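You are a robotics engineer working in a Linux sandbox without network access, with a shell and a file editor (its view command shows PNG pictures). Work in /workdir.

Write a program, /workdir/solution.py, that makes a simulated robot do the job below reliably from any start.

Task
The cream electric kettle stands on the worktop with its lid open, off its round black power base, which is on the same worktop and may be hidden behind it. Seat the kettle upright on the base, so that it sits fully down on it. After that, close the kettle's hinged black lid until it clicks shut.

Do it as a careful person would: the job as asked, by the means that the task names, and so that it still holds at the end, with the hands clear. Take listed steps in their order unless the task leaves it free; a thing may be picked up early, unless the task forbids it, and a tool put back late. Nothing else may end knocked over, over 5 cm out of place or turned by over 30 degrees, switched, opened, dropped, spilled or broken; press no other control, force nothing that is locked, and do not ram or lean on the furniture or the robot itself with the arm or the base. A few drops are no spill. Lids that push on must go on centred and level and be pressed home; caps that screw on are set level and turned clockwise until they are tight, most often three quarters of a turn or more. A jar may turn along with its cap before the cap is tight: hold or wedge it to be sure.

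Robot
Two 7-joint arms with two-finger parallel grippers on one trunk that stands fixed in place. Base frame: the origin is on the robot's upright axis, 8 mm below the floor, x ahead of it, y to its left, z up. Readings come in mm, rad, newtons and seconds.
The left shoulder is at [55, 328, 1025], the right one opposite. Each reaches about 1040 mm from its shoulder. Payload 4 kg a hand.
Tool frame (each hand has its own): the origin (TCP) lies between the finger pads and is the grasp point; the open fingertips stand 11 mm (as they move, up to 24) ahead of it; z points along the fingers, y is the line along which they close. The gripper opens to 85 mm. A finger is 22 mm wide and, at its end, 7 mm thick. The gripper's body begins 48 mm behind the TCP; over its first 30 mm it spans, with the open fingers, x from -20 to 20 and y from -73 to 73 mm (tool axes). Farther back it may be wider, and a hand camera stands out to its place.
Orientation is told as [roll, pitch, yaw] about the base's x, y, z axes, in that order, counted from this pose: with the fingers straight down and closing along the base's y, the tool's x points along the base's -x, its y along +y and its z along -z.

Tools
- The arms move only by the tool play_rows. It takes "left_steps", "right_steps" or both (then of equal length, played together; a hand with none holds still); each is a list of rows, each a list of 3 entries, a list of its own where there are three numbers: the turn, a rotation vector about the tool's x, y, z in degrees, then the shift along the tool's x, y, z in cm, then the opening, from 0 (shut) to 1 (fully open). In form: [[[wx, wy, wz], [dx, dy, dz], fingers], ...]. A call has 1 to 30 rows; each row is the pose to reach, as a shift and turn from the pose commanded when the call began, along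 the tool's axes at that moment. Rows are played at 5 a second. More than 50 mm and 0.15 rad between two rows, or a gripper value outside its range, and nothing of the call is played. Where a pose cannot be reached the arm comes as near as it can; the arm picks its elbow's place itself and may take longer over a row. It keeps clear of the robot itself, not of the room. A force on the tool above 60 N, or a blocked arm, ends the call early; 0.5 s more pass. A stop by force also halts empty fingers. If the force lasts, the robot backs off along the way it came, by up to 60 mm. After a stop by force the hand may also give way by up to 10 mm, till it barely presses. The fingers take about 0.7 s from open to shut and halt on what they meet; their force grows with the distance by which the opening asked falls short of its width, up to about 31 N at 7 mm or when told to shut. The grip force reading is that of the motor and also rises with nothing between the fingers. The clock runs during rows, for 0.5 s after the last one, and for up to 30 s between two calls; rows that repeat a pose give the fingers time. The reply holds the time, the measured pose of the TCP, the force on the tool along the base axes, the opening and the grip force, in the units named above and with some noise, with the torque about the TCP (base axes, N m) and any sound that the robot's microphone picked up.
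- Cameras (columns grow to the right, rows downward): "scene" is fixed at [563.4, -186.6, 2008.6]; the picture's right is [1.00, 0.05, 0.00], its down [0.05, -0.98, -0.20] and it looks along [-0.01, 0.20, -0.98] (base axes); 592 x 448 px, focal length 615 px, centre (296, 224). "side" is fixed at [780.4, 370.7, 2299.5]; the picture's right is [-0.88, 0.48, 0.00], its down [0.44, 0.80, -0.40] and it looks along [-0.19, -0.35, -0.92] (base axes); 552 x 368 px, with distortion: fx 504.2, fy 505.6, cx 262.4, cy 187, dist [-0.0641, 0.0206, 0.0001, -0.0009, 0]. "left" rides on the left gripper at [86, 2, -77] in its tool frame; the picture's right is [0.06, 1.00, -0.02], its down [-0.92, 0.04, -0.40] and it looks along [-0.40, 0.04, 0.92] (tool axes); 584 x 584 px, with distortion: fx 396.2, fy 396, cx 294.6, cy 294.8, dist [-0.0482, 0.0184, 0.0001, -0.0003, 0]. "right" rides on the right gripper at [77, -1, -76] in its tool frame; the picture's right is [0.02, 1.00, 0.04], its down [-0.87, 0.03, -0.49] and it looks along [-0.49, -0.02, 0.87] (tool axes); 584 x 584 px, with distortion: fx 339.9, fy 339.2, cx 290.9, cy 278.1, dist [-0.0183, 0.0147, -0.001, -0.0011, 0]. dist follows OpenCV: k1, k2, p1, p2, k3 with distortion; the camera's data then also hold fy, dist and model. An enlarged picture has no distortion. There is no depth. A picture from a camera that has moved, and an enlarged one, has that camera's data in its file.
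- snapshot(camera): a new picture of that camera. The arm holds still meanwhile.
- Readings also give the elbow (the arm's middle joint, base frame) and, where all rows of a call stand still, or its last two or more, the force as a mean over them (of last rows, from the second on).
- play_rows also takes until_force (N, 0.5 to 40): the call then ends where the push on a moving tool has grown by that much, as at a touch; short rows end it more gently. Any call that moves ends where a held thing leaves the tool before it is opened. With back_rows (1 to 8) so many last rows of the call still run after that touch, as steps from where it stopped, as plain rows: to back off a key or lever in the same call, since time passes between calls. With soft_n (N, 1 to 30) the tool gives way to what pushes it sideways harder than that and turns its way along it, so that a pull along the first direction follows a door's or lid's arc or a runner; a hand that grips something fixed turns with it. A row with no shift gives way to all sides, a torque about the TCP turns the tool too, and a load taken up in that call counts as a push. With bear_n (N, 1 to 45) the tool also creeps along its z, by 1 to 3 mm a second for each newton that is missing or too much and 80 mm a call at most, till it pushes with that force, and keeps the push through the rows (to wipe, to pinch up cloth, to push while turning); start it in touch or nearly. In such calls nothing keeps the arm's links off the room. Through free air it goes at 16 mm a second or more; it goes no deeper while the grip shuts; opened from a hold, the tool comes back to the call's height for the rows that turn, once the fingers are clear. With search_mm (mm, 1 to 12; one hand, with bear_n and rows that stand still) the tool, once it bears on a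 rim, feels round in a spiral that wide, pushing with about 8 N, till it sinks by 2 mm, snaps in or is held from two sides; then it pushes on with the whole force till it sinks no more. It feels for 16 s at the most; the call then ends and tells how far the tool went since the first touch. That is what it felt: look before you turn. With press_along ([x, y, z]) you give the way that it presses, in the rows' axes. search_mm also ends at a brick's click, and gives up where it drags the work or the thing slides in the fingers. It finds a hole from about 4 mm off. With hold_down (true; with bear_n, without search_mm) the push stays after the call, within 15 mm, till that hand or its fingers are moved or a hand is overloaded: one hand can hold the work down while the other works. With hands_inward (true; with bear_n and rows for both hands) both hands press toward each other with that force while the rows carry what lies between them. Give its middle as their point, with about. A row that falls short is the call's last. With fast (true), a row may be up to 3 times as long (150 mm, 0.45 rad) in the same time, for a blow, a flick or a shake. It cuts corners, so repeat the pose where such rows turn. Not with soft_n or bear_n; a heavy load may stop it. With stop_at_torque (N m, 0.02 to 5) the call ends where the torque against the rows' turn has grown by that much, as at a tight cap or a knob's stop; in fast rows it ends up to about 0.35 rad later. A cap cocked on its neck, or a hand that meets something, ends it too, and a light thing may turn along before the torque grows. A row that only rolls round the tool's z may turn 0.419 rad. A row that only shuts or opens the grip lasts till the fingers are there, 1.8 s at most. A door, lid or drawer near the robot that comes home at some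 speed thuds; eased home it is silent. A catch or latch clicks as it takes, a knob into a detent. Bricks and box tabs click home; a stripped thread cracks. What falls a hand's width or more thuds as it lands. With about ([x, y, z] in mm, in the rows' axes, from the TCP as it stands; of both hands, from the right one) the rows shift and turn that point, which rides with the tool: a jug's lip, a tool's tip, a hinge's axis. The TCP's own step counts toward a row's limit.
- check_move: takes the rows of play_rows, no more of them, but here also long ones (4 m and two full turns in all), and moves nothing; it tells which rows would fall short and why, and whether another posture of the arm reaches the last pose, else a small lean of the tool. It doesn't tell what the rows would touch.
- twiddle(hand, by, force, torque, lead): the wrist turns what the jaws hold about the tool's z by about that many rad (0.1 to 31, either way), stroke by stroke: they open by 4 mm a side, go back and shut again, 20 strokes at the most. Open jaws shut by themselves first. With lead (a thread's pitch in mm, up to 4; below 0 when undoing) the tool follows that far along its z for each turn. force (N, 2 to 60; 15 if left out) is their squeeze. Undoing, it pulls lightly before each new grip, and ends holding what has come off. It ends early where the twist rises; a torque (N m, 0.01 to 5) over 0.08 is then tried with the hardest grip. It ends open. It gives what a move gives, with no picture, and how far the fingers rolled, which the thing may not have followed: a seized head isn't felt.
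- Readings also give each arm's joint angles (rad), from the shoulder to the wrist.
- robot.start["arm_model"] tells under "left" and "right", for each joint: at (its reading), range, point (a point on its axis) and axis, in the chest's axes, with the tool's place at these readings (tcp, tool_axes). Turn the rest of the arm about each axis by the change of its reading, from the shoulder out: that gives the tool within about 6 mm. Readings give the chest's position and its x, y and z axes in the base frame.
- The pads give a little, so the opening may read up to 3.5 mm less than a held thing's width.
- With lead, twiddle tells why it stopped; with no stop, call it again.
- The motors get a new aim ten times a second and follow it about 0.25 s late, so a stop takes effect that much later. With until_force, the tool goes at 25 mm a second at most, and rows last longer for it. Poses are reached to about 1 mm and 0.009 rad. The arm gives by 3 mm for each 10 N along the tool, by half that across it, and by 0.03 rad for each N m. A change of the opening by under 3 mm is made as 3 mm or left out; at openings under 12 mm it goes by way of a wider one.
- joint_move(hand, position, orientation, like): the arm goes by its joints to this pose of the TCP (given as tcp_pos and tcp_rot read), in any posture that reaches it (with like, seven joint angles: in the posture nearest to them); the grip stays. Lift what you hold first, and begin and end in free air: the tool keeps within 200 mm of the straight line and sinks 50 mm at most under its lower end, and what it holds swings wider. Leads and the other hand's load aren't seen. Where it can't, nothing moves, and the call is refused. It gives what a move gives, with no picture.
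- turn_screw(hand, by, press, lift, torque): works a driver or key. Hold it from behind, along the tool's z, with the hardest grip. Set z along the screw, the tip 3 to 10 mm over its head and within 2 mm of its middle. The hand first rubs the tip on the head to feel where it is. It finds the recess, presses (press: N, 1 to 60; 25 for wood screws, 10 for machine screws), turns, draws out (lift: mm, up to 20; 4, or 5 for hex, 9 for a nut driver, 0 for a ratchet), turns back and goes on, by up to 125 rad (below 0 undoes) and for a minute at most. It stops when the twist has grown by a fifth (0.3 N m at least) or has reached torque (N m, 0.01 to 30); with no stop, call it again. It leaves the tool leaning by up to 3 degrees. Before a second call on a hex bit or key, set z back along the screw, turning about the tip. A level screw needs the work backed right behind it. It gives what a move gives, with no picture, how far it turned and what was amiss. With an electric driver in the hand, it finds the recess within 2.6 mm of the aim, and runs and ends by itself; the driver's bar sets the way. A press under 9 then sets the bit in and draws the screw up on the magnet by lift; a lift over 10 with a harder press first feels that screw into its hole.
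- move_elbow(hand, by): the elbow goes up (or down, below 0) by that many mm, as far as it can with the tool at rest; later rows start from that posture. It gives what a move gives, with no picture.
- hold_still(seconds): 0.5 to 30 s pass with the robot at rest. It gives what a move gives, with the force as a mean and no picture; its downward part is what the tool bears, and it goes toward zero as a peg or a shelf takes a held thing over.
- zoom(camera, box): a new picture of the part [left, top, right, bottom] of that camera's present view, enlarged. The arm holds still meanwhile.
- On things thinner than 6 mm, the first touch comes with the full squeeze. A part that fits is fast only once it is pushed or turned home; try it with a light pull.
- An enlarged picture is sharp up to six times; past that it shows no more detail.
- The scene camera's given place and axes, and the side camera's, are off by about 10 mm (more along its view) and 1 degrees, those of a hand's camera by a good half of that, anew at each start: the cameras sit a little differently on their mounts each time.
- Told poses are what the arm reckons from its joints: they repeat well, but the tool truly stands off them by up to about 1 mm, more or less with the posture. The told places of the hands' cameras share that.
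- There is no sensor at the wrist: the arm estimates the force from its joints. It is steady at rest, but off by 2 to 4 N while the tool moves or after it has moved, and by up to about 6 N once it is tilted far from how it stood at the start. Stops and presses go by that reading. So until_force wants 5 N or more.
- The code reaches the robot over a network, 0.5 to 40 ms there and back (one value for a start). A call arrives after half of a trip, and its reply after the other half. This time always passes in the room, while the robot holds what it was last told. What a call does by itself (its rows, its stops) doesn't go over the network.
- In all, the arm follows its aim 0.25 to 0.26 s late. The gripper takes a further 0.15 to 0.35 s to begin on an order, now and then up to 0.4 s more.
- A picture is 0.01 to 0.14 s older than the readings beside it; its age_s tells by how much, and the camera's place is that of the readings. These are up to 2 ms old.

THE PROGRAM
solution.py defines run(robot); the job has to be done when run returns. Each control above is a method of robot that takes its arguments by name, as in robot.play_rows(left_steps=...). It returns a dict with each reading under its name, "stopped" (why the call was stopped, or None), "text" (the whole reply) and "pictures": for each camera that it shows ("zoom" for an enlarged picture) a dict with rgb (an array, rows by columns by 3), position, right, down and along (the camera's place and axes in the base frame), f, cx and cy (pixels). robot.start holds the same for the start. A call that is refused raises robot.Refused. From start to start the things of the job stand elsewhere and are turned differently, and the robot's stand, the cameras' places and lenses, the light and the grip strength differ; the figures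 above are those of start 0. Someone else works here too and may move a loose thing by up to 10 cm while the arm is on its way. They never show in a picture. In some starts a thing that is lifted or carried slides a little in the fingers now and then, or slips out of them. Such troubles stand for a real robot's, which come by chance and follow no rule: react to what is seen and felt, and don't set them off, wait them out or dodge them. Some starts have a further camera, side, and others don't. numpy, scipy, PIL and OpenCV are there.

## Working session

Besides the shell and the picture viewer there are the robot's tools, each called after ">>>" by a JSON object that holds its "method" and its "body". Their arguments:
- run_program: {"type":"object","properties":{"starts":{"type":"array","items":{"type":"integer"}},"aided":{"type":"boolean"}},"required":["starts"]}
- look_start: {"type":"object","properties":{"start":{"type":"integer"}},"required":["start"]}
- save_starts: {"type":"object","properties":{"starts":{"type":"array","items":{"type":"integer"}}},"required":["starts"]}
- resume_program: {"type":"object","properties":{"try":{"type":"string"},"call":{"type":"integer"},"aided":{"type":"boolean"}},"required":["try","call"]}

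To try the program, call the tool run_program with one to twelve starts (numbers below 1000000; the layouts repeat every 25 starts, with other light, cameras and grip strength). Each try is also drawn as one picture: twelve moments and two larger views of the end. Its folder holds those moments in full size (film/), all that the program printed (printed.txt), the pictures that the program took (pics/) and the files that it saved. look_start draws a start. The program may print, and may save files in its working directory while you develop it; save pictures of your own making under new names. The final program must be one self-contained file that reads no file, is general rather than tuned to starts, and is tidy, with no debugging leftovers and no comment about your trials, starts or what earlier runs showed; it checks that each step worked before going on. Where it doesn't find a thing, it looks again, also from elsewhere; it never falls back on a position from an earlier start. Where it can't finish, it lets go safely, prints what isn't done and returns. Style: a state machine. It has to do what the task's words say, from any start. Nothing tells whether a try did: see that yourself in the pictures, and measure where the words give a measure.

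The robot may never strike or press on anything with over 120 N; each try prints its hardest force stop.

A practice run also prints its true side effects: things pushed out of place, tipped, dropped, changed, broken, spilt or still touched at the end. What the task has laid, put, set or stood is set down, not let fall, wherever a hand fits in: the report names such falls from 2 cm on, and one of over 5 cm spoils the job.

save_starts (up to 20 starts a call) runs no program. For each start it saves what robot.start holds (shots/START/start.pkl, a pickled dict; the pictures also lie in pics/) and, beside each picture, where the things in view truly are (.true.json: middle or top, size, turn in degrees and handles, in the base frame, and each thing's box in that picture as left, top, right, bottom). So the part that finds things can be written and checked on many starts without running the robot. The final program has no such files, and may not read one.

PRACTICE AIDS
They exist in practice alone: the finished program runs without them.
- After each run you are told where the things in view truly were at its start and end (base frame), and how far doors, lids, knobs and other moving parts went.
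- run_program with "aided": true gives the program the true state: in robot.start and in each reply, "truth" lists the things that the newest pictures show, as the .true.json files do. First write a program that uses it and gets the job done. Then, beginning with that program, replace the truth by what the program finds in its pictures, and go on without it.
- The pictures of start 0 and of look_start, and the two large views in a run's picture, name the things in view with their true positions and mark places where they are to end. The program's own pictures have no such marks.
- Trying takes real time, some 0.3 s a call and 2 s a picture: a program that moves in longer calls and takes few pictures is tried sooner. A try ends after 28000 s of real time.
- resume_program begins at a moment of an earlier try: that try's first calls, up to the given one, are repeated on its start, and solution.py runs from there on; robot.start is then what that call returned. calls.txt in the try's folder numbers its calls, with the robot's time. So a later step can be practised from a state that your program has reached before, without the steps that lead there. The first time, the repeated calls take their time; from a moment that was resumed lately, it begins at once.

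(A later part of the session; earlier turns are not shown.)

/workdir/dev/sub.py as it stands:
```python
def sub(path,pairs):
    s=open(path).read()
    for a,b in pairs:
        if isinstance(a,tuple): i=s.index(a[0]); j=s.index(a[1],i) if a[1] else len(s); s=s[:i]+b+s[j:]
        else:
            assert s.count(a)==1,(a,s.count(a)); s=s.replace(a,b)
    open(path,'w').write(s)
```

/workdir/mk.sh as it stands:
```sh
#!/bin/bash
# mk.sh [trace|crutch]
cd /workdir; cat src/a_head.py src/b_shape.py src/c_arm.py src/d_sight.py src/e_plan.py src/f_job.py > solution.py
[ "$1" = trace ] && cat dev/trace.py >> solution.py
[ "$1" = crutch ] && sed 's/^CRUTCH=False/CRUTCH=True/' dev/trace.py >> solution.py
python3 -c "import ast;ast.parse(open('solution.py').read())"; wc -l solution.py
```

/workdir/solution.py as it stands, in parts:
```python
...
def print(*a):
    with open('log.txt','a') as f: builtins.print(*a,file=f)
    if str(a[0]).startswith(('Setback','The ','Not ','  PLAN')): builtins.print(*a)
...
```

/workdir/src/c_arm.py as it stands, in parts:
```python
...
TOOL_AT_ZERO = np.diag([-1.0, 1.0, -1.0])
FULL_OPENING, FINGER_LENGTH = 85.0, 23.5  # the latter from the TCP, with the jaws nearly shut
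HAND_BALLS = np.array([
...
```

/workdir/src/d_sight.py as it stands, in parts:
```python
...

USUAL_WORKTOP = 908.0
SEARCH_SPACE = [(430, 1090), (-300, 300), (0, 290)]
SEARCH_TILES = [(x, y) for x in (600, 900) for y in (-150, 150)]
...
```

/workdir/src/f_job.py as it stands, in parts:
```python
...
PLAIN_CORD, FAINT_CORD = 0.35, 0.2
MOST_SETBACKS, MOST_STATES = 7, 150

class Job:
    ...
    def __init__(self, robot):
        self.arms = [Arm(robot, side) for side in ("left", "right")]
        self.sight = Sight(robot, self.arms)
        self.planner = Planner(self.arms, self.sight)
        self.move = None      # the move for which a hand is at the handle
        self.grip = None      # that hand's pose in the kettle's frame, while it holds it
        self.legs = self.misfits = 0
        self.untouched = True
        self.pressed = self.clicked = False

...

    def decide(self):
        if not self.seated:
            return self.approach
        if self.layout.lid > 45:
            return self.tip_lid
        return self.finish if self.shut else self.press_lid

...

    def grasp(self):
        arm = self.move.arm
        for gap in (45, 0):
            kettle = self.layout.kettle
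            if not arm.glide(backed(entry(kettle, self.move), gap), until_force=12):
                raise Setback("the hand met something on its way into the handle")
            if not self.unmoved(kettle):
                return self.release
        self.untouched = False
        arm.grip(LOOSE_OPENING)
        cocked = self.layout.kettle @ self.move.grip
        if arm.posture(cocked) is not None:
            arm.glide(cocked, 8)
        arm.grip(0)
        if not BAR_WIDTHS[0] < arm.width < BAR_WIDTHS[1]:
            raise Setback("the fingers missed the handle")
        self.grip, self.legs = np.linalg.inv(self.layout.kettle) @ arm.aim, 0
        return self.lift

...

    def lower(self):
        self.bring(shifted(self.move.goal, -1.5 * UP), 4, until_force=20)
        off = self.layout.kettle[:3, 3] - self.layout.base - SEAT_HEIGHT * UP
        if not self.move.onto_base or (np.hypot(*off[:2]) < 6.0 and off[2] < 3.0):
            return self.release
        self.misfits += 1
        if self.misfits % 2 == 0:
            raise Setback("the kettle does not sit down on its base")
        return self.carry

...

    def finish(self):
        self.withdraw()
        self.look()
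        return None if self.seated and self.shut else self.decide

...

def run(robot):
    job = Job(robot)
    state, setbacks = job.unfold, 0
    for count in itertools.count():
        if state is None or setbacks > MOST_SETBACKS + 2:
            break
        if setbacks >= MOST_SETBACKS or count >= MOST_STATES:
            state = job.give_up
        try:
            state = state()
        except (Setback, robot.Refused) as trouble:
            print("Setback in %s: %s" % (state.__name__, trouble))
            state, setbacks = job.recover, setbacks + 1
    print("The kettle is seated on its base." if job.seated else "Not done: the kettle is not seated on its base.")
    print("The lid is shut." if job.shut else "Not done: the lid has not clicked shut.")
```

>>> {"method": "run_program", "body": {"starts": [30,36], "aided": true}}

```text
start 30: the program ran to its end; ended at 465 s after 288 calls; force stops 0; side effects: none; picture: runs/019_start30/film.png
truly, at the start (base frame, mm): kettle middle [606.0, 24.0, 1003.0], turned 152.0 degrees; kettle base top [870.0, 13.0, 922.0], turned 0.0 degrees; kettle lid middle [587.0, 34.0, 1162.0], turned to 82.0 degrees (shut 0.0, open 82.0); sponge middle [564.0, 234.0, 922.0]; towel warmer door middle [696.0, -395.0, 1105.0], turned to 0.0 degrees (shut 0.0, open 110.0); kettle switch middle [631.0, 120.0, 928.0], turned to -0.0 degrees (shut 0.0, open 14.0); towel warmer switch middle [695.0, -544.0, 940.0], turned to -7.0 degrees (shut -7.0, open 7.0)
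truly, at the end (base frame, mm): kettle middle [845.0, 32.0, 1019.0], turned 140.0 degrees; kettle base top [870.0, 13.0, 922.0], turned 0.0 degrees; kettle lid middle [866.0, 14.0, 1120.0], turned to -0.0 degrees (shut 0.0, open 82.0); towel warmer door middle [696.0, -395.0, 1105.0], turned to 0.0 degrees (shut 0.0, open 110.0); sponge middle [564.0, 234.0, 922.0]; dish cloth middle [852.0, -396.0, 1246.0], its own corners [[719.0, -259.0, 1247.0], [715.0, -519.0, 1247.0], [977.0, -527.0, 1247.0], [982.0, -267.0, 1248.0]], 100% lying open
truly, parts that move: kettle lid turns from 0 (shut) to 82 (open) degrees: 82 at the start, -0 to 82 on the way, -0 at the end; towel warmer door turns from 0 (shut) to 110 (open) degrees: 0 at the start, 0 to 0 on the way, 0 at the end; kettle switch turns from 0 (shut) to 14 (open) degrees: -0 at the start, -0 to -0 on the way, 0 at the end; towel warmer switch turns from -7 (shut) to 7 (open) degrees: -7 at the start, -7 to -7 on the way, -7 at the end; soap dispenser pump slides from 0 (shut) to 14 (open) mm: -0 at the start, -0 to -0 on the way, -0 at the end
  PLAN cord 0 51 0.10
  PLAN 25.1 right offset 94 from [633.3   9.5 905.4] 152 to [869.8  14.6 921.6] 114 swing 30 1.5s
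  PLAN rim test [-100.  -15.    0.]
Setback in lower: test
Setback in recover: the hand caught in the handle
  PLAN cord 4 51 0.13
  PLAN 39.7 right offset 70 from [652.    9.9 905.9] 132 to [869.2  14.6 921.5] 141 swing 0 1.5s
The kettle is seated on its base.
The lid is shut.

start 36: the program ran to its end; ended at 466 s after 281 calls; force stops 0; side effects: none; picture: runs/019_start36/film.png
truly, at the start (base frame, mm): kettle middle [574.0, 3.0, 1011.0], turned -151.0 degrees; kettle base top [853.0, -27.0, 929.0], turned -2.0 degrees; kettle lid middle [555.0, -8.0, 1169.0], turned to 82.0 degrees (shut 0.0, open 82.0); towel warmer door middle [669.0, -431.0, 1112.0], turned to 0.0 degrees (shut 0.0, open 110.0); sponge middle [566.0, 188.0, 929.0]; kettle switch middle [507.0, 76.0, 935.0], turned to 0.0 degrees (shut 0.0, open 14.0)
truly, at the end (base frame, mm): kettle middle [822.0, -29.0, 1027.0], turned -174.0 degrees; kettle base top [853.0, -27.0, 929.0], turned -2.0 degrees; kettle lid middle [850.0, -27.0, 1127.0], turned to -0.0 degrees (shut 0.0, open 82.0); towel warmer door middle [669.0, -431.0, 1112.0], turned to 0.0 degrees (shut 0.0, open 110.0); sponge middle [566.0, 188.0, 929.0]; dish cloth middle [825.0, -436.0, 1253.0], its own corners [[696.0, -296.0, 1254.0], [684.0, -556.0, 1254.0], [947.0, -570.0, 1254.0], [958.0, -311.0, 1256.0]], 100% lying open
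truly, parts that move: kettle lid turns from 0 (shut) to 82 (open) degrees: 82 at the start, -0 to 82 on the way, -0 at the end; towel warmer door turns from 0 (shut) to 110 (open) degrees: 0 at the start, 0 to 0 on the way, 0 at the end; kettle switch turns from 0 (shut) to 14 (open) degrees: 0 at the start, 0 to 0 on the way, 0 at the end; tap spout turns from 0 (shut) to 60 (open) degrees: 0 at the start, 0 to 0 on the way, 0 at the end; towel warmer switch turns from -7 (shut) to 7 (open) degrees: -7 at the start, -7 to -7 on the way, -7 at the end; soap dispenser pump slides from 0 (shut) to 12 (open) mm: -0 at the start, -0 to -0 on the way, -0 at the end
  PLAN cord 40 42 0.11
  PLAN 28.4 left offset -94 from [602.1  17.1 912.4] -152 to [853.4 -28.2 928.6] -147 swing 0 1.4s
  PLAN rim test [-100.  -15.    0.]
Setback in lower: test
Setback in recover: the hand caught in the handle
  PLAN cord 12 51 0.13
  PLAN 41.5 left offset -70 from [650.  -39.1 912.3] 174 to [853.3 -27.7 928.4] -174 swing 0 1.4s
  PLAN 41.5 left offset -70 from [ 643.4 -129.4  912.3] 180 to [853.5 -27.6 928.4] -174 swing 0 1.4s
The kettle is seated on its base.
The lid is shut.
```

```bash
cd /workdir && export OMP_NUM_THREADS=1; cat > /tmp/e.py <<'EOF'
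exec(open('dev/sub.py').read())
sub('src/c_arm.py',[("FULL_OPENING, FINGER_LENGTH = 85.0, 23.5  # the latter from the TCP, with the jaws nearly shut","FULL_OPENING = 85.0")])
sub('src/d_sight.py',[("USUAL_WORKTOP = 908.0\n","USUAL_WORKTOP = 908.0  # 90 cm over the floor; the pictures give the true height\n")])
sub('src/f_job.py',[
("        self.untouched = True\n","        self.untouched = True  # till it is gripped, the kettle stands level on the worktop\n"),
("        self.move = None      # the move","        self.move = None       # the move"),
("        self.grip = None      # that hand","        self.grip = None       # that hand"),
("    def decide(self):\n",'    def decide(self):\n        """Choose the next step from what was last seen."""\n'),
("    def grasp(self):\n",'    def grasp(self):\n        """Put a finger through the handle and shut the jaws on its top bar."""\n'),
("    def lower(self):\n",'    def lower(self):\n        """Set the kettle down; on the base it must sink fully into the seat."""\n'),
("    def finish(self):\n",'    def finish(self):\n        """Take the hands clear, and see that the job still holds."""\n'),
("def run(robot):\n",'def run(robot):\n    """Run the states; after a setback, withdraw and look again, and after too many, give up."""\n'),
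])
EOF
python3 /tmp/e.py; ./mk.sh; python3 -m pyflakes solution.py 2>&1 | head; awk 'length>120{print FILENAME": "FNR": "length}' solution.py; python3 - <<'EOF'
import ast,re
s=open('/workdir/solution.py').read(); t=ast.parse(s)
names={n.name for n in ast.walk(t) if isinstance(n,(ast.FunctionDef,ast.ClassDef))}|{n.id for n in ast.walk(t) if isinstance(n,ast.Name) and isinstance(n.ctx,ast.Store)}
print('used once:',[n for n in names if len(re.findall(r'\b%s\b'%n,s))<2])
EOF
grep -nE "open\(|pickle|truth|debug|trial|start [0-9]" solution.py; sed -n '/^class Job/,$p' solution.py | sed -n '135,290p'
```

```text
1268 solution.py
python3.13: No module named pyflakes
used once: []
        """Turn each wrist over, out at the side, so that the hand faces the worktop."""
        for arm in self.arms:
            if arm.aim[0, 3] > 380:
                arm.follow([shifted(arm.aim, (x, 0, 0)) for x in np.linspace(0, 370 - arm.aim[0, 3], 10)])
            arm.grip(HOOK_OPENING)
            self.rear_up(arm)
        return self.survey

    def survey(self):
        """Look from three pairs of places, which also shows how the cameras sit."""
        seen = []
        for number in (0, 1, 2, 3, 0, 1):
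            for arm in self.arms:
                self.travel(arm, lookout(arm, number))
            if self.sight.look(self.layout, self.untouched):
                seen.append(self.sight.last_views)
            if len(seen) == 3:
                cord = self.sight.likeliest_cord(sum(seen, []))
                self.sight.cord = cord if cord.plainness > (FAINT_CORD if self.misfits else PLAIN_CORD) else None
                return self.decide
        raise Setback("kettle or base was not found")

    def decide(self):
        """Choose the next step from what was last seen."""
        if not self.seated:
            return self.approach
        if self.layout.lid > 45:
            return self.tip_lid
        return self.finish if self.shut else self.press_lid

    def approach(self):
        """Choose a move, and take its hand to just before the handle."""
        move = self.planner.next_move()
        move.arm.grip(HOOK_OPENING)
        if not self.close_in(move.arm, backed(entry(self.layout.kettle, move), STANDOFF)):
            return self.decide
        self.move = move
        return self.grasp

    def grasp(self):
        """Put a finger through the handle and shut the jaws on its top bar."""
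        arm = self.move.arm
        for gap in (45, 0):
            kettle = self.layout.kettle
            if not arm.glide(backed(entry(kettle, self.move), gap), until_force=12):
                raise Setback("the hand met something on its way into the handle")
            if not self.unmoved(kettle):
                return self.release
        self.untouched = False
        arm.grip(LOOSE_OPENING)
        cocked = self.layout.kettle @ self.move.grip
        if arm.posture(cocked) is not None:
            arm.glide(cocked, 8)
        arm.grip(0)
        if not BAR_WIDTHS[0] < arm.width < BAR_WIDTHS[1]:
            raise Setback("the fingers missed the handle")
        self.grip, self.legs = np.linalg.inv(self.layout.kettle) @ arm.aim, 0
        return self.lift

    def lift(self):
        """Level the kettle just above where it stood, where it cannot tilt far while the grip beds in."""
        arm, height = self.move.arm, self.layout.kettle[2, 3] + droop(self.layout.kettle) + FIRST_LIFT
        for _ in range(9):
            level = upright(self.layout.kettle, height)
            if arm.posture(level @ self.grip) is None:
                # The wrist is at its stop; veering about the foot's front edge frees it.
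                level = level @ frame(TOE, 10 * arm.sign) @ frame(-TOE)
            self.bring(level, 4)
            if lean(self.layout.kettle) < 1.8:
                return self.carry
        raise Setback("the grip does not hold the kettle level")

    def carry(self):
        """One leg of the way: level and high enough first, then on toward the goal."""
        base, kettle, _ = self.layout
        if self.move.onto_base:
            self.follow_base()
        height = base[2] + (CARRY_LIFT if self.move.onto_base or np.hypot(*(kettle[:2, 3] - base[:2])) < 190
                            else TURN_LIFT)
        here, hover = upright(kettle, height), upright(arrival(self.move), height)
        self.legs += 1
        tolerance = 2.0 + 0.2 * self.legs if self.move.onto_base else 12.0
        if steps(kettle, hover, tolerance, tolerance) == 1:
            return self.clear_cord if self.move.cord else self.lower
        if self.legs > 14:
            raise Setback("the kettle could not be brought over its place")
        if height - kettle[2, 3] + droop(kettle) > (7 if self.move.onto_base else TURN_LIFT):
            self.bring(here, 6)
            return self.carry
        if steps(here, hover, RUN_IN + 20, 10) > 1:
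            hover = upright(gate(self.move), height)
        elif self.move.onto_base:
            self.move.arm.swing(self.move.swing)
        if not self.bring(between(here, hover, 1 / steps(here, hover, 120, 60)), 12):
            raise Setback("the arm was stopped while it carried the kettle")
        return self.carry

    def follow_base(self):
        """Keep the move's goal on the base; plan the landing anew if that has been moved."""
        move, seat = self.move, self.layout.base + SEAT_HEIGHT * UP
        if np.linalg.norm(seat - move.goal[:3, 3]) > 10:
            move = self.planner.best(self.layout.kettle, self.planner.landings(move._replace(worth=40.0)))
            if move is None:
                raise Setback("the base was moved out of this grip's reach")
        self.move = move._replace(goal=frame(seat, angles(move.goal)[0]))

    def clear_cord(self):
        """Dip the foot's edge into the seat beside the cord, and ease the cord out over the rim with it."""
        (first, kettle, _), bearing = self.layout, self.move.cord.bearing
        yaw, place = angles(self.move.goal)[0], kettle[:2, 3]
        for _ in range(12):
            dipped = frame((*place, first[2] + RIM_HEIGHT + 2.0), bearing, 3.5) @ frame(yaw=yaw - bearing)
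            self.bring(dipped, 3, until_force=16)
            base, kettle, _ = self.layout
            off = base[:2] - kettle[:2, 3]
            if np.hypot(*off) < 2.5:
                self.move = self.move._replace(goal=frame(base + SEAT_HEIGHT * UP, yaw))
                return self.lower
            if np.linalg.norm(base - first) > 35:
                break
            place = kettle[:2, 3] + min(np.hypot(*off), 15.0) * unit(off)
        raise Setback("the cord does not give way")

    def lower(self):
        """Set the kettle down; on the base it must sink fully into the seat."""
        self.bring(shifted(self.move.goal, -1.5 * UP), 4, until_force=20)
        off = self.layout.kettle[:3, 3] - self.layout.base - SEAT_HEIGHT * UP
        if not self.move.onto_base or (np.hypot(*off[:2]) < 6.0 and off[2] < 3.0):
            return self.release
        self.misfits += 1
        if self.misfits % 2 == 0:
            raise Setback("the kettle does not sit down on its base")
        return self.carry

    def release(self):
        return self.decide if self.let_go() else self.recover

    def tip_lid(self):
        """Push the upright lid from behind with the shut fingers, so that it swings down."""
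        kettle = self.layout.kettle
        arm, (start, end) = self.planner.stroke(
            [[kettle @ frame((x, 0, 245), 180 + offset, pitch) @ frame((-15, 0, 0)) for x in (135, 25)]
             for offset in range(-90, 91, 15) for pitch in (10, 25)])
        arm.grip(0)
        if self.close_in(arm, start):
            arm.glide(end, 6, until_force=10)
            arm.glide(shifted(between(start, arm.aim, 0.8), 35 * UP))
            self.look()
            if self.layout.lid > 45:
                raise Setback("the lid did not swing down")
        return self.decide

    def press_lid(self):
        """Bear down on the knob with the side of the shut fingers, harder each time, till it clicks."""
        def over(lid, height, yaw, pitch):
            knob = apply(frames(self.layout._replace(lid=lid))[LID], (KNOB_MIDDLE, 0, KNOB_PROFILE[-1][1]))
```

>>> {"method": "run_program", "body": {"starts": [14,15,16,17,18,19,20,21,22,23,24]}}

```text
start 14: the program ran to its end; ended at 354 s after 243 calls; force stops 0; side effects: none; picture: runs/020_start14/film.png
truly, at the start (base frame, mm): kettle middle [630.0, -50.0, 999.0], turned 2.0 degrees; kettle base top [942.0, -93.0, 918.0], turned 76.0 degrees; kettle lid middle [652.0, -49.0, 1157.0], turned to 82.0 degrees (shut 0.0, open 82.0); towel warmer door middle [629.0, -465.0, 1100.0], turned to 0.0 degrees (shut 0.0, open 110.0); sponge middle [538.0, 133.0, 917.0]; kettle switch middle [658.0, -146.0, 923.0], turned to -0.0 degrees (shut 0.0, open 14.0); towel warmer switch middle [615.0, -614.0, 935.0], turned to -7.0 degrees (shut -7.0, open 7.0)
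truly, at the end (base frame, mm): kettle middle [925.0, -67.0, 1015.0], turned 123.0 degrees; kettle base top [942.0, -93.0, 918.0], turned 76.0 degrees; kettle lid middle [940.0, -91.0, 1116.0], turned to -0.0 degrees (shut 0.0, open 82.0); towel warmer door middle [629.0, -465.0, 1100.0], turned to 0.0 degrees (shut 0.0, open 110.0); sponge middle [538.0, 133.0, 917.0]; dish cloth middle [785.0, -481.0, 1242.0], its own corners [[666.0, -332.0, 1242.0], [636.0, -591.0, 1243.0], [897.0, -624.0, 1242.0], [927.0, -365.0, 1244.0]], 100% lying open
truly, parts that move: kettle lid turns from 0 (shut) to 82 (open) degrees: 82 at the start, -0 to 82 on the way, -0 at the end; towel warmer door turns from 0 (shut) to 110 (open) degrees: 0 at the start, 0 to 0 on the way, 0 at the end; kettle switch turns from 0 (shut) to 14 (open) degrees: -0 at the start, -0 to -0 on the way, 0 at the end; towel warmer switch turns from -7 (shut) to 7 (open) degrees: -7 at the start, -7 to -7 on the way, -7 at the end; tap spout turns from 0 (shut) to 60 (open) degrees: 0 at the start, 0 to 0 on the way, 0 at the end; soap dispenser pump slides from 0 (shut) to 12 (open) mm: -0 at the start, -0 to -0 on the way, -0 at the end
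The kettle is seated on its base.
The lid is shut.

start 15: the program ran to its end; ended at 1498 s after 1053 calls; force stops 0; side effects: kettle base cord was pushed out of place; picture: runs/020_start15/film.png
truly, at the start (base frame, mm): kettle middle [684.0, 9.0, 1003.0], turned 13.0 degrees; kettle base top [896.0, -47.0, 922.0], turned 179.0 degrees; kettle lid middle [705.0, 14.0, 1162.0], turned to 82.0 degrees (shut 0.0, open 82.0); towel warmer door middle [685.0, -426.0, 1104.0], turned to 0.0 degrees (shut 0.0, open 110.0); sponge middle [652.0, 196.0, 922.0]
truly, at the end (base frame, mm): kettle middle [697.0, 72.0, 1003.0], turned 141.0 degrees; kettle base top [891.0, 187.0, 922.0], turned 95.0 degrees; kettle lid middle [680.0, 85.0, 1162.0], turned to 81.8 degrees (shut 0.0, open 82.0); towel warmer door middle [685.0, -426.0, 1104.0], turned to 0.0 degrees (shut 0.0, open 110.0); sponge middle [652.0, 196.0, 922.0]; dish cloth middle [841.0, -436.0, 1246.0], its own corners [[717.0, -291.0, 1247.0], [697.0, -551.0, 1247.0], [958.0, -575.0, 1246.0], [979.0, -315.0, 1248.0]], 100% lying open
truly, parts that move: kettle lid turns from 0 (shut) to 82 (open) degrees: 82 at the start, 81.8 to 82 on the way, 81.8 at the end; towel warmer door turns from 0 (shut) to 110 (open) degrees: 0 at the start, 0 to 0 on the way, 0 at the end; kettle switch turns from 0 (shut) to 14 (open) degrees: -0 at the start, -0 to 0.1 on the way, 0 at the end; soap dispenser pump slides from 0 (shut) to 12 (open) mm: -0 at the start, -0 to -0 on the way, -0 at the end; tap lever turns from 0 (shut) to 40 (open) degrees: 0 at the start, 0 to 0 on the way, 0 at the end; tap spout turns from 0 (shut) to 60 (open) degrees: 0 at the start, 0 to 0 on the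 way, 0 at the end
Setback in clear_cord: the cord does not give way
Setback in clear_cord: the cord does not give way
Setback in clear_cord: the cord does not give way
Setback in clear_cord: the cord does not give way
Setback in clear_cord: the kettle slid too far in the hand
Setback in clear_cord: the kettle slid too far in the hand
Setback in clear_cord: the kettle slid too far in the hand
Not done: the kettle is not seated on its base.
Not done: the lid has not clicked shut.

start 16: the program ran to its end; ended at 346 s after 240 calls; force stops 0; side effects: none; picture: runs/020_start16/film.png
truly, at the start (base frame, mm): kettle middle [632.0, -90.0, 998.0], turned 8.0 degrees; kettle base top [956.0, -119.0, 917.0], turned 16.0 degrees; kettle lid middle [654.0, -87.0, 1156.0], turned to 82.0 degrees (shut 0.0, open 82.0); towel warmer door middle [628.0, -500.0, 1099.0], turned to 0.0 degrees (shut 0.0, open 110.0); sponge middle [548.0, 161.0, 916.0]; kettle switch middle [669.0, -183.0, 922.0], turned to -0.0 degrees (shut 0.0, open 14.0); towel warmer switch middle [612.0, -649.0, 934.0], turned to -7.0 degrees (shut -7.0, open 7.0)
truly, at the end (base frame, mm): kettle middle [935.0, -95.0, 1014.0], turned 132.0 degrees; kettle base top [956.0, -119.0, 917.0], turned 16.0 degrees; kettle lid middle [953.0, -116.0, 1115.0], turned to -0.0 degrees (shut 0.0, open 82.0); towel warmer door middle [628.0, -500.0, 1099.0], turned to 0.0 degrees (shut 0.0, open 110.0); sponge middle [548.0, 161.0, 916.0]; dish cloth middle [783.0, -518.0, 1241.0], its own corners [[665.0, -368.0, 1241.0], [633.0, -626.0, 1242.0], [894.0, -661.0, 1241.0], [926.0, -403.0, 1243.0]], 100% lying open
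truly, parts that move: kettle lid turns from 0 (shut) to 82 (open) degrees: 82 at the start, -0 to 82 on the way, -0 at the end; towel warmer door turns from 0 (shut) to 110 (open) degrees: 0 at the start, 0 to 0 on the way, 0 at the end; kettle switch turns from 0 (shut) to 14 (open) degrees: -0 at the start, -0 to -0 on the way, 0 at the end; towel warmer switch turns from -7 (shut) to 7 (open) degrees: -7 at the start, -7 to -7 on the way, -7 at the end; tap spout turns from 0 (shut) to 60 (open) degrees: 0 at the start, 0 to 0 on the way, 0 at the end; soap dispenser pump slides from 0 (shut) to 14 (open) mm: -0 at the start, -0 to -0 on the way, -0 at the end
The kettle is seated on its base.
The lid is shut.

start 17: the program ran to its end; ended at 471 s after 358 calls; force stops 0; side effects: none; picture: runs/020_start17/film.png
truly, at the start (base frame, mm): kettle middle [648.0, 74.0, 1008.0], turned 25.0 degrees; kettle base top [900.0, 84.0, 926.0], turned 165.0 degrees; kettle lid middle [667.0, 84.0, 1166.0], turned to 82.0 degrees (shut 0.0, open 82.0); sponge middle [543.0, 294.0, 926.0]; towel warmer door middle [733.0, -350.0, 1109.0], turned to 0.0 degrees (shut 0.0, open 110.0); towel warmer switch middle [749.0, -498.0, 944.0], turned to -7.0 degrees (shut -7.0, open 7.0)
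truly, at the end (base frame, mm): kettle middle [844.0, 142.0, 1024.0], turned 141.0 degrees; kettle base top [868.0, 125.0, 926.0], turned 147.0 degrees; kettle lid middle [866.0, 123.0, 1124.0], turned to -0.0 degrees (shut 0.0, open 82.0); towel warmer door middle [733.0, -350.0, 1109.0], turned to 0.0 degrees (shut 0.0, open 110.0); sponge middle [543.0, 294.0, 926.0]
truly, parts that move: kettle lid turns from 0 (shut) to 82 (open) degrees: 82 at the start, -0 to 82 on the way, -0 at the end; towel warmer door turns from 0 (shut) to 110 (open) degrees: 0 at the start, 0 to 0 on the way, 0 at the end; towel warmer switch turns from -7 (shut) to 7 (open) degrees: -7 at the start, -7 to -7 on the way, -7 at the end; tap spout turns from 0 (shut) to 60 (open) degrees: 0 at the start, 0 to 0 on the way, 0 at the end; kettle switch turns from 0 (shut) to 14 (open) degrees: -0 at the start, -0 to -0 on the way, 0 at the end; soap dispenser pump slides from 0 (shut) to 13 (open) mm: -0 at the start, -0 to -0 on the way, -0 at the end; tap lever turns from 0 (shut) to 40 (open) degrees: 0 at the start, 0 to 0 on the way, 0 at the end
Setback in clear_cord: the cord does not give way
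The kettle is seated on its base.
The lid is shut.

start 18: the program ran to its end; ended at 247 s after 159 calls; force stops 0; side effects: none; picture: runs/020_start18/film.png
truly, at the start (base frame, mm): kettle middle [658.0, 0.0, 1013.0], turned -3.0 degrees; kettle base top [898.0, -24.0, 931.0], turned 154.0 degrees; kettle lid middle [680.0, 0.0, 1171.0], turned to 82.0 degrees (shut 0.0, open 82.0); towel warmer door middle [672.0, -436.0, 1114.0], turned to 0.0 degrees (shut 0.0, open 110.0); towel warmer switch middle [665.0, -585.0, 949.0], turned to -7.0 degrees (shut -7.0, open 7.0); kettle switch middle [678.0, -97.0, 937.0], turned to -0.0 degrees (shut 0.0, open 14.0); sponge middle [651.0, 209.0, 931.0]; dish cloth middle [828.0, -443.0, 1255.0], its own corners [[701.0, -301.0, 1256.0], [685.0, -561.0, 1256.0], [948.0, -580.0, 1256.0], [963.0, -320.0, 1258.0]], 100% lying open; top right counter drawer middle [689.0, -464.0, 793.0], slid to 0.0 (shut 0.0, open 475.0)
truly, at the end (base frame, mm): kettle middle [889.0, 6.0, 1029.0], turned 105.0 degrees; kettle base top [898.0, -24.0, 931.0], turned 154.0 degrees; kettle lid middle [896.0, -21.0, 1129.0], turned to -0.0 degrees (shut 0.0, open 82.0); towel warmer door middle [672.0, -436.0, 1114.0], turned to 0.0 degrees (shut 0.0, open 110.0); sponge middle [651.0, 209.0, 931.0]; dish cloth middle [828.0, -443.0, 1255.0], its own corners [[701.0, -301.0, 1256.0], [685.0, -561.0, 1256.0], [948.0, -580.0, 1256.0], [963.0, -320.0, 1258.0]], 100% lying open
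truly, parts that move: kettle lid turns from 0 (shut) to 82 (open) degrees: 82 at the start, -0 to 82 on the way, -0 at the end; towel warmer door turns from 0 (shut) to 110 (open) degrees: 0 at the start, 0 to 0 on the way, 0 at the end; towel warmer switch turns from -7 (shut) to 7 (open) degrees: -7 at the start, -7 to -7 on the way, -7 at the end; kettle switch turns from 0 (shut) to 14 (open) degrees: -0 at the start, -0 to -0 on the way, 0 at the end; top right counter drawer slides from 0 (shut) to 475 (open) mm: 0 at the start, 0 to 0 on the way, 0 at the end; soap dispenser pump slides from 0 (shut) to 14 (open) mm: -0 at the start, -0 to -0 on the way, -0 at the end; tap spout turns from 0 (shut) to 60 (open) degrees: 0 at the start, 0 to 0 on the way, 0 at the end; tap lever turns from 0 (shut) to 40 (open) degrees: 0 at the start, 0 to 0 on the way, 0 at the end
The kettle is seated on its base.
The lid is shut.

start 19: the program ran to its end; ended at 229 s after 154 calls; force stops 0; side effects: none; picture: runs/020_start19/film.png
truly, at the start (base frame, mm): kettle middle [586.0, 73.0, 1000.0], turned 10.0 degrees; kettle base top [831.0, 103.0, 919.0], turned 6.0 degrees; kettle lid middle [607.0, 77.0, 1159.0], turned to 82.0 degrees (shut 0.0, open 82.0); sponge middle [584.0, 294.0, 919.0]; towel warmer door middle [700.0, -321.0, 1102.0], turned to 0.0 degrees (shut 0.0, open 110.0); towel warmer switch middle [716.0, -470.0, 937.0], turned to -7.0 degrees (shut -7.0, open 7.0)
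truly, at the end (base frame, mm): kettle middle [809.0, 124.0, 1016.0], turned 141.0 degrees; kettle base top [831.0, 103.0, 919.0], turned 6.0 degrees; kettle lid middle [830.0, 106.0, 1117.0], turned to -0.0 degrees (shut 0.0, open 82.0); towel warmer door middle [700.0, -321.0, 1102.0], turned to 0.0 degrees (shut 0.0, open 110.0); sponge middle [584.0, 294.0, 919.0]; dish cloth middle [856.0, -306.0, 1243.0], its own corners [[710.0, -184.0, 1244.0], [732.0, -443.0, 1244.0], [994.0, -424.0, 1244.0], [972.0, -165.0, 1245.0]], 100% lying open
truly, parts that move: kettle lid turns from 0 (shut) to 82 (open) degrees: 82 at the start, -0 to 82 on the way, -0 at the end; towel warmer door turns from 0 (shut) to 110 (open) degrees: 0 at the start, 0 to 0 on the way, 0 at the end; towel warmer switch turns from -7 (shut) to 7 (open) degrees: -7 at the start, -7 to -7 on the way, -7 at the end; tap spout turns from 0 (shut) to 60 (open) degrees: 0 at the start, 0 to 0 on the way, 0 at the end; kettle switch turns from 0 (shut) to 14 (open) degrees: 0 at the start, 0 to 0 on the way, 0 at the end; soap dispenser pump slides from 0 (shut) to 13 (open) mm: -0 at the start, -0 to -0 on the way, -0 at the end
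The kettle is seated on its base.
The lid is shut.

start 20: the program ran to its end; ended at 241 s after 159 calls; force stops 0; side effects: none; picture: runs/020_start20/film.png
truly, at the start (base frame, mm): kettle middle [638.0, 74.0, 1012.0], turned 17.0 degrees; kettle base top [893.0, 82.0, 931.0], turned 19.0 degrees; kettle lid middle [659.0, 80.0, 1171.0], turned to 82.0 degrees (shut 0.0, open 82.0); sponge middle [528.0, 227.0, 931.0]; towel warmer door middle [706.0, -357.0, 1114.0], turned to 0.0 degrees (shut 0.0, open 110.0); towel warmer switch middle [713.0, -506.0, 949.0], turned to -7.0 degrees (shut -7.0, open 7.0)
truly, at the end (base frame, mm): kettle middle [879.0, 110.0, 1028.0], turned 124.0 degrees; kettle base top [893.0, 82.0, 931.0], turned 19.0 degrees; kettle lid middle [894.0, 87.0, 1129.0], turned to -0.0 degrees (shut 0.0, open 82.0); towel warmer door middle [706.0, -357.0, 1114.0], turned to 0.0 degrees (shut 0.0, open 110.0); sponge middle [528.0, 227.0, 931.0]; dish cloth middle [862.0, -349.0, 1255.0], its own corners [[722.0, -220.0, 1256.0], [731.0, -480.0, 1256.0], [994.0, -474.0, 1256.0], [985.0, -214.0, 1257.0]], 100% lying open
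truly, parts that move: kettle lid turns from 0 (shut) to 82 (open) degrees: 82 at the start, -0 to 82 on the way, -0 at the end; towel warmer door turns from 0 (shut) to 110 (open) degrees: 0 at the start, 0 to 0 on the way, 0 at the end; towel warmer switch turns from -7 (shut) to 7 (open) degrees: -7 at the start, -7 to -7 on the way, -7 at the end; tap spout turns from 0 (shut) to 60 (open) degrees: 0 at the start, 0 to 0 on the way, 0 at the end; kettle switch turns from 0 (shut) to 14 (open) degrees: -0 at the start, -0 to -0 on the way, 0 at the end; soap dispenser pump slides from 0 (shut) to 13 (open) mm: -0 at the start, -0 to -0 on the way, -0 at the end
The kettle is seated on its base.
The lid is shut.

start 21: the program ran to its end; ended at 252 s after 169 calls; force stops 0; side effects: none; picture: runs/020_start21/film.png
truly, at the start (base frame, mm): kettle middle [638.0, 29.0, 1013.0], turned 37.0 degrees; kettle base top [868.0, 51.0, 931.0], turned 6.0 degrees; kettle lid middle [655.0, 43.0, 1171.0], turned to 82.0 degrees (shut 0.0, open 82.0); towel warmer door middle [738.0, -373.0, 1114.0], turned to 0.0 degrees (shut 0.0, open 110.0); sponge middle [562.0, 230.0, 931.0]; dish cloth middle [894.0, -358.0, 1255.0], its own corners [[747.0, -236.0, 1256.0], [770.0, -495.0, 1256.0], [1033.0, -475.0, 1256.0], [1009.0, -216.0, 1258.0]], 100% lying open; kettle switch middle [715.0, -33.0, 937.0], turned to -0.0 degrees (shut 0.0, open 14.0); top right counter drawer middle [759.0, -399.0, 793.0], slid to 0.0 (shut 0.0, open 475.0)
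truly, at the end (base frame, mm): kettle middle [842.0, 71.0, 1029.0], turned 141.0 degrees; kettle base top [868.0, 51.0, 931.0], turned 6.0 degrees; kettle lid middle [863.0, 53.0, 1129.0], turned to -0.0 degrees (shut 0.0, open 82.0); towel warmer door middle [738.0, -373.0, 1114.0], turned to 0.0 degrees (shut 0.0, open 110.0); sponge middle [562.0, 230.0, 931.0]
truly, parts that move: kettle lid turns from 0 (shut) to 82 (open) degrees: 82 at the start, -0 to 82 on the way, -0 at the end; towel warmer door turns from 0 (shut) to 110 (open) degrees: 0 at the start, 0 to 0 on the way, 0 at the end; kettle switch turns from 0 (shut) to 14 (open) degrees: -0 at the start, -0 to -0 on the way, 0 at the end; top right counter drawer slides from 0 (shut) to 475 (open) mm: 0 at the start, 0 to 0 on the way, 0 at the end; soap dispenser pump slides from 0 (shut) to 14 (open) mm: -0 at the start, -0 to -0 on the way, -0 at the end
The kettle is seated on its base.
The lid is shut.

start 22: the program ran to its end; ended at 240 s after 158 calls; force stops 0; side effects: none; picture: runs/020_start22/film.png
truly, at the start (base frame, mm): kettle middle [629.0, 78.0, 1012.0], turned 21.0 degrees; kettle base top [903.0, 111.0, 931.0], turned -63.0 degrees; kettle lid middle [649.0, 86.0, 1170.0], turned to 82.0 degrees (shut 0.0, open 82.0); sponge middle [579.0, 247.0, 930.0]; towel warmer door middle [727.0, -329.0, 1113.0], turned to 0.0 degrees (shut 0.0, open 110.0); towel warmer switch middle [740.0, -478.0, 948.0], turned to -7.0 degrees (shut -7.0, open 7.0)
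truly, at the end (base frame, mm): kettle middle [891.0, 140.0, 1028.0], turned 114.0 degrees; kettle base top [903.0, 111.0, 931.0], turned -63.0 degrees; kettle lid middle [902.0, 114.0, 1129.0], turned to -0.0 degrees (shut 0.0, open 82.0); towel warmer door middle [727.0, -329.0, 1113.0], turned to 0.0 degrees (shut 0.0, open 110.0); sponge middle [579.0, 247.0, 930.0]
truly, parts that move: kettle lid turns from 0 (shut) to 82 (open) degrees: 82 at the start, -0 to 82 on the way, -0 at the end; towel warmer door turns from 0 (shut) to 110 (open) degrees: 0 at the start, 0 to 0 on the way, 0 at the end; towel warmer switch turns from -7 (shut) to 7 (open) degrees: -7 at the start, -7 to -7 on the way, -7 at the end; tap spout turns from 0 (shut) to 60 (open) degrees: 0 at the start, 0 to 0 on the way, 0 at the end; kettle switch turns from 0 (shut) to 14 (open) degrees: -0 at the start, -0 to -0 on the way, 0 at the end; soap dispenser pump slides from 0 (shut) to 14 (open) mm: -0 at the start, -0 to -0 on the way, -0 at the end; tap lever turns from 0 (shut) to 40 (open) degrees: 0 at the start, 0 to 0 on the way, 0 at the end
The kettle is seated on its base.
The lid is shut.

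start 23: the program ran to its end; ended at 239 s after 147 calls; force stops 0; side effects: none; picture: runs/020_start23/film.png
truly, at the start (base frame, mm): kettle middle [581.0, -120.0, 1011.0], turned -145.0 degrees; kettle base top [833.0, -145.0, 929.0], turned -7.0 degrees; kettle lid middle [564.0, -133.0, 1169.0], turned to 82.0 degrees (shut 0.0, open 82.0); towel warmer door middle [613.0, -531.0, 1112.0], turned to 0.0 degrees (shut 0.0, open 110.0); sponge middle [581.0, 118.0, 929.0]; kettle switch middle [506.0, -55.0, 935.0], turned to -0.0 degrees (shut 0.0, open 14.0); towel warmer switch middle [596.0, -679.0, 947.0], turned to -7.0 degrees (shut -7.0, open 7.0)
truly, at the end (base frame, mm): kettle middle [804.0, -159.0, 1027.0], turned -156.0 degrees; kettle base top [833.0, -145.0, 929.0], turned -7.0 degrees; kettle lid middle [830.0, -149.0, 1128.0], turned to -0.0 degrees (shut 0.0, open 82.0); towel warmer door middle [613.0, -531.0, 1112.0], turned to 0.0 degrees (shut 0.0, open 110.0); sponge middle [581.0, 118.0, 929.0]; dish cloth middle [769.0, -550.0, 1254.0], its own corners [[652.0, -399.0, 1254.0], [618.0, -657.0, 1254.0], [878.0, -695.0, 1254.0], [912.0, -437.0, 1256.0]], 100% lying open
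truly, parts that move: kettle lid turns from 0 (shut) to 82 (open) degrees: 82 at the start, -0 to 82 on the way, -0 at the end; towel warmer door turns from 0 (shut) to 110 (open) degrees: 0 at the start, 0 to 0 on the way, 0 at the end; kettle switch turns from 0 (shut) to 14 (open) degrees: -0 at the start, -0 to -0 on the way, 0 at the end; towel warmer switch turns from -7 (shut) to 7 (open) degrees: -7 at the start, -7 to -7 on the way, -7 at the end; top right counter drawer slides from 0 (shut) to 475 (open) mm: 0 at the start, 0 to 0 on the way, 0 at the end
The kettle is seated on its base.
The lid is shut.

start 24: the program ran to its end; ended at 252 s after 160 calls; force stops 0; side effects: none; picture: runs/020_start24/film.png
truly, at the start (base frame, mm): kettle middle [623.0, -48.0, 1014.0], turned -7.0 degrees; kettle base top [879.0, -80.0, 933.0], turned -2.0 degrees; kettle lid middle [645.0, -50.0, 1172.0], turned to 81.9 degrees (shut 0.0, open 82.0); towel warmer door middle [692.0, -482.0, 1115.0], turned to 0.0 degrees (shut 0.0, open 110.0); kettle switch middle [636.0, -146.0, 938.0], turned to 0.0 degrees (shut 0.0, open 14.0); sponge middle [657.0, 145.0, 932.0]
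truly, at the end (base frame, mm): kettle middle [871.0, -49.0, 1030.0], turned 105.0 degrees; kettle base top [879.0, -80.0, 933.0], turned -2.0 degrees; kettle lid middle [878.0, -76.0, 1131.0], turned to -0.0 degrees (shut 0.0, open 82.0); towel warmer door middle [692.0, -482.0, 1115.0], turned to 0.0 degrees (shut 0.0, open 110.0); sponge middle [657.0, 145.0, 932.0]
truly, parts that move: kettle lid turns from 0 (shut) to 82 (open) degrees: 81.9 at the start, -0 to 81.9 on the way, -0 at the end; towel warmer door turns from 0 (shut) to 110 (open) degrees: 0 at the start, 0 to 0 on the way, 0 at the end; kettle switch turns from 0 (shut) to 14 (open) degrees: 0 at the start, 0 to 0 on the way, 0 at the end; soap dispenser pump slides from 0 (shut) to 13 (open) mm: -0 at the start, -0 to -0 on the way, -0 at the end
The kettle is seated on its base.
The lid is shut.
```

```bash
cd /workdir && cp solution.py dev/solution_020.py && ./mk.sh trace && sed -i 's/^MOST_SETBACKS, MOST_STATES = 7/MOST_SETBACKS, MOST_STATES = 1/' solution.py
```

```text
1336 solution.py
```

>>> {"method": "run_program", "body": {"starts": [15,17,18], "aided": true}}

```text
start 15: the program ran to its end; ended at 323 s after 210 calls; force stops 0; side effects: none; picture: runs/021_start15/film.png
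truly, at the start (base frame, mm): kettle middle [684.0, 9.0, 1003.0], turned 13.0 degrees; kettle base top [896.0, -47.0, 922.0], turned 179.0 degrees; kettle lid middle [705.0, 14.0, 1162.0], turned to 82.0 degrees (shut 0.0, open 82.0); towel warmer door middle [685.0, -426.0, 1104.0], turned to 0.0 degrees (shut 0.0, open 110.0); sponge middle [652.0, 196.0, 922.0]
truly, at the end (base frame, mm): kettle middle [652.0, 24.0, 1003.0], turned 122.0 degrees; kettle base top [875.0, 17.0, 922.0], turned 151.0 degrees; kettle lid middle [640.0, 42.0, 1162.0], turned to 81.9 degrees (shut 0.0, open 82.0); towel warmer door middle [685.0, -426.0, 1104.0], turned to 0.0 degrees (shut 0.0, open 110.0); sponge middle [652.0, 196.0, 922.0]; dish cloth middle [841.0, -436.0, 1246.0], its own corners [[717.0, -291.0, 1247.0], [697.0, -551.0, 1247.0], [958.0, -575.0, 1246.0], [979.0, -315.0, 1248.0]], 100% lying open
truly, parts that move: kettle lid turns from 0 (shut) to 82 (open) degrees: 82 at the start, 81.8 to 82 on the way, 81.9 at the end; towel warmer door turns from 0 (shut) to 110 (open) degrees: 0 at the start, 0 to 0 on the way, 0 at the end; kettle switch turns from 0 (shut) to 14 (open) degrees: -0 at the start, -0 to 0.1 on the way, 0 at the end; soap dispenser pump slides from 0 (shut) to 12 (open) mm: -0 at the start, -0 to -0 on the way, -0 at the end
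  PLAN cord 120 24 0.63
  PLAN 17.1 left offset 94 from [654.3   2.8 904.9] 13 to [654.8  -1.6 904.9] 90 swing 0 2.4s
  PLAN 35.9 right offset 70 from [655.3  -1.9 905.4] 90 to [897.2 -45.6 921.2] 123 swing -30 2.1s
Setback in clear_cord: the cord does not give way
Not done: the kettle is not seated on its base.
Not done: the lid has not clicked shut.

start 17: the program ran to its end; ended at 274 s after 218 calls; force stops 0; side effects: none; picture: runs/021_start17/film.png
truly, at the start (base frame, mm): kettle middle [648.0, 74.0, 1008.0], turned 25.0 degrees; kettle base top [900.0, 84.0, 926.0], turned 165.0 degrees; kettle lid middle [667.0, 84.0, 1166.0], turned to 82.0 degrees (shut 0.0, open 82.0); sponge middle [543.0, 294.0, 926.0]; towel warmer door middle [733.0, -350.0, 1109.0], turned to 0.0 degrees (shut 0.0, open 110.0); towel warmer switch middle [749.0, -498.0, 944.0], turned to -7.0 degrees (shut -7.0, open 7.0)
truly, at the end (base frame, mm): kettle middle [873.0, 121.0, 1024.0], turned 131.0 degrees; kettle base top [889.0, 100.0, 926.0], turned 158.0 degrees; kettle lid middle [891.0, 100.0, 1124.0], turned to -0.0 degrees (shut 0.0, open 82.0); towel warmer door middle [733.0, -350.0, 1109.0], turned to 0.0 degrees (shut 0.0, open 110.0); sponge middle [543.0, 294.0, 926.0]
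truly, parts that move: kettle lid turns from 0 (shut) to 82 (open) degrees: 82 at the start, -0 to 82 on the way, -0 at the end; towel warmer door turns from 0 (shut) to 110 (open) degrees: 0 at the start, 0 to 0 on the way, 0 at the end; towel warmer switch turns from -7 (shut) to 7 (open) degrees: -7 at the start, -7 to -7 on the way, -7 at the end; tap spout turns from 0 (shut) to 60 (open) degrees: 0 at the start, 0 to 0 on the way, 0 at the end; kettle switch turns from 0 (shut) to 14 (open) degrees: -0 at the start, -0 to -0 on the way, -0 at the end; soap dispenser pump slides from 0 (shut) to 13 (open) mm: -0 at the start, -0 to -0 on the way, -0 at the end
  PLAN cord 124 57 0.46
  PLAN 36.3 left offset 70 from [618.9  60.1 909. ] 25 to [900.4  83.7 925.2] 132 swing 30 1.8s
The kettle is seated on its base.
The lid is shut.

start 18: the program ran to its end; ended at 247 s after 159 calls; force stops 0; side effects: none; picture: runs/021_start18/film.png
truly, at the start (base frame, mm): kettle middle [658.0, 0.0, 1013.0], turned -3.0 degrees; kettle base top [898.0, -24.0, 931.0], turned 154.0 degrees; kettle lid middle [680.0, 0.0, 1171.0], turned to 82.0 degrees (shut 0.0, open 82.0); towel warmer door middle [672.0, -436.0, 1114.0], turned to 0.0 degrees (shut 0.0, open 110.0); towel warmer switch middle [665.0, -585.0, 949.0], turned to -7.0 degrees (shut -7.0, open 7.0); kettle switch middle [678.0, -97.0, 937.0], turned to -0.0 degrees (shut 0.0, open 14.0); sponge middle [651.0, 209.0, 931.0]; dish cloth middle [828.0, -443.0, 1255.0], its own corners [[701.0, -301.0, 1256.0], [685.0, -561.0, 1256.0], [948.0, -580.0, 1256.0], [963.0, -320.0, 1258.0]], 100% lying open; top right counter drawer middle [689.0, -464.0, 793.0], slid to 0.0 (shut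 0.0, open 475.0)
truly, at the end (base frame, mm): kettle middle [890.0, 7.0, 1029.0], turned 106.0 degrees; kettle base top [898.0, -24.0, 931.0], turned 154.0 degrees; kettle lid middle [897.0, -20.0, 1129.0], turned to -0.0 degrees (shut 0.0, open 82.0); towel warmer door middle [672.0, -436.0, 1114.0], turned to 0.0 degrees (shut 0.0, open 110.0); sponge middle [651.0, 209.0, 931.0]; dish cloth middle [828.0, -443.0, 1255.0], its own corners [[701.0, -301.0, 1256.0], [685.0, -561.0, 1256.0], [948.0, -580.0, 1256.0], [963.0, -320.0, 1258.0]], 100% lying open
truly, parts that move: kettle lid turns from 0 (shut) to 82 (open) degrees: 82 at the start, -0 to 82 on the way, -0 at the end; towel warmer door turns from 0 (shut) to 110 (open) degrees: 0 at the start, 0 to 0 on the way, 0 at the end; towel warmer switch turns from -7 (shut) to 7 (open) degrees: -7 at the start, -7 to -7 on the way, -7 at the end; kettle switch turns from 0 (shut) to 14 (open) degrees: -0 at the start, -0 to -0 on the way, 0 at the end; top right counter drawer slides from 0 (shut) to 475 (open) mm: 0 at the start, 0 to 0 on the way, 0 at the end; soap dispenser pump slides from 0 (shut) to 14 (open) mm: -0 at the start, -0 to -0 on the way, -0 at the end; tap spout turns from 0 (shut) to 60 (open) degrees: 0 at the start, 0 to 0 on the way, 0 at the end; tap lever turns from 0 (shut) to 40 (open) degrees: 0 at the start, 0 to 0 on the way, 0 at the end
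  PLAN cord 336 39 0.15
  PLAN 15.5 left offset 94 from [625.9   2.2 913.7] -3 to [897.6 -23.7 929.9] 105 swing 45 1.8s
The kettle is seated on its base.
The lid is shut.
```

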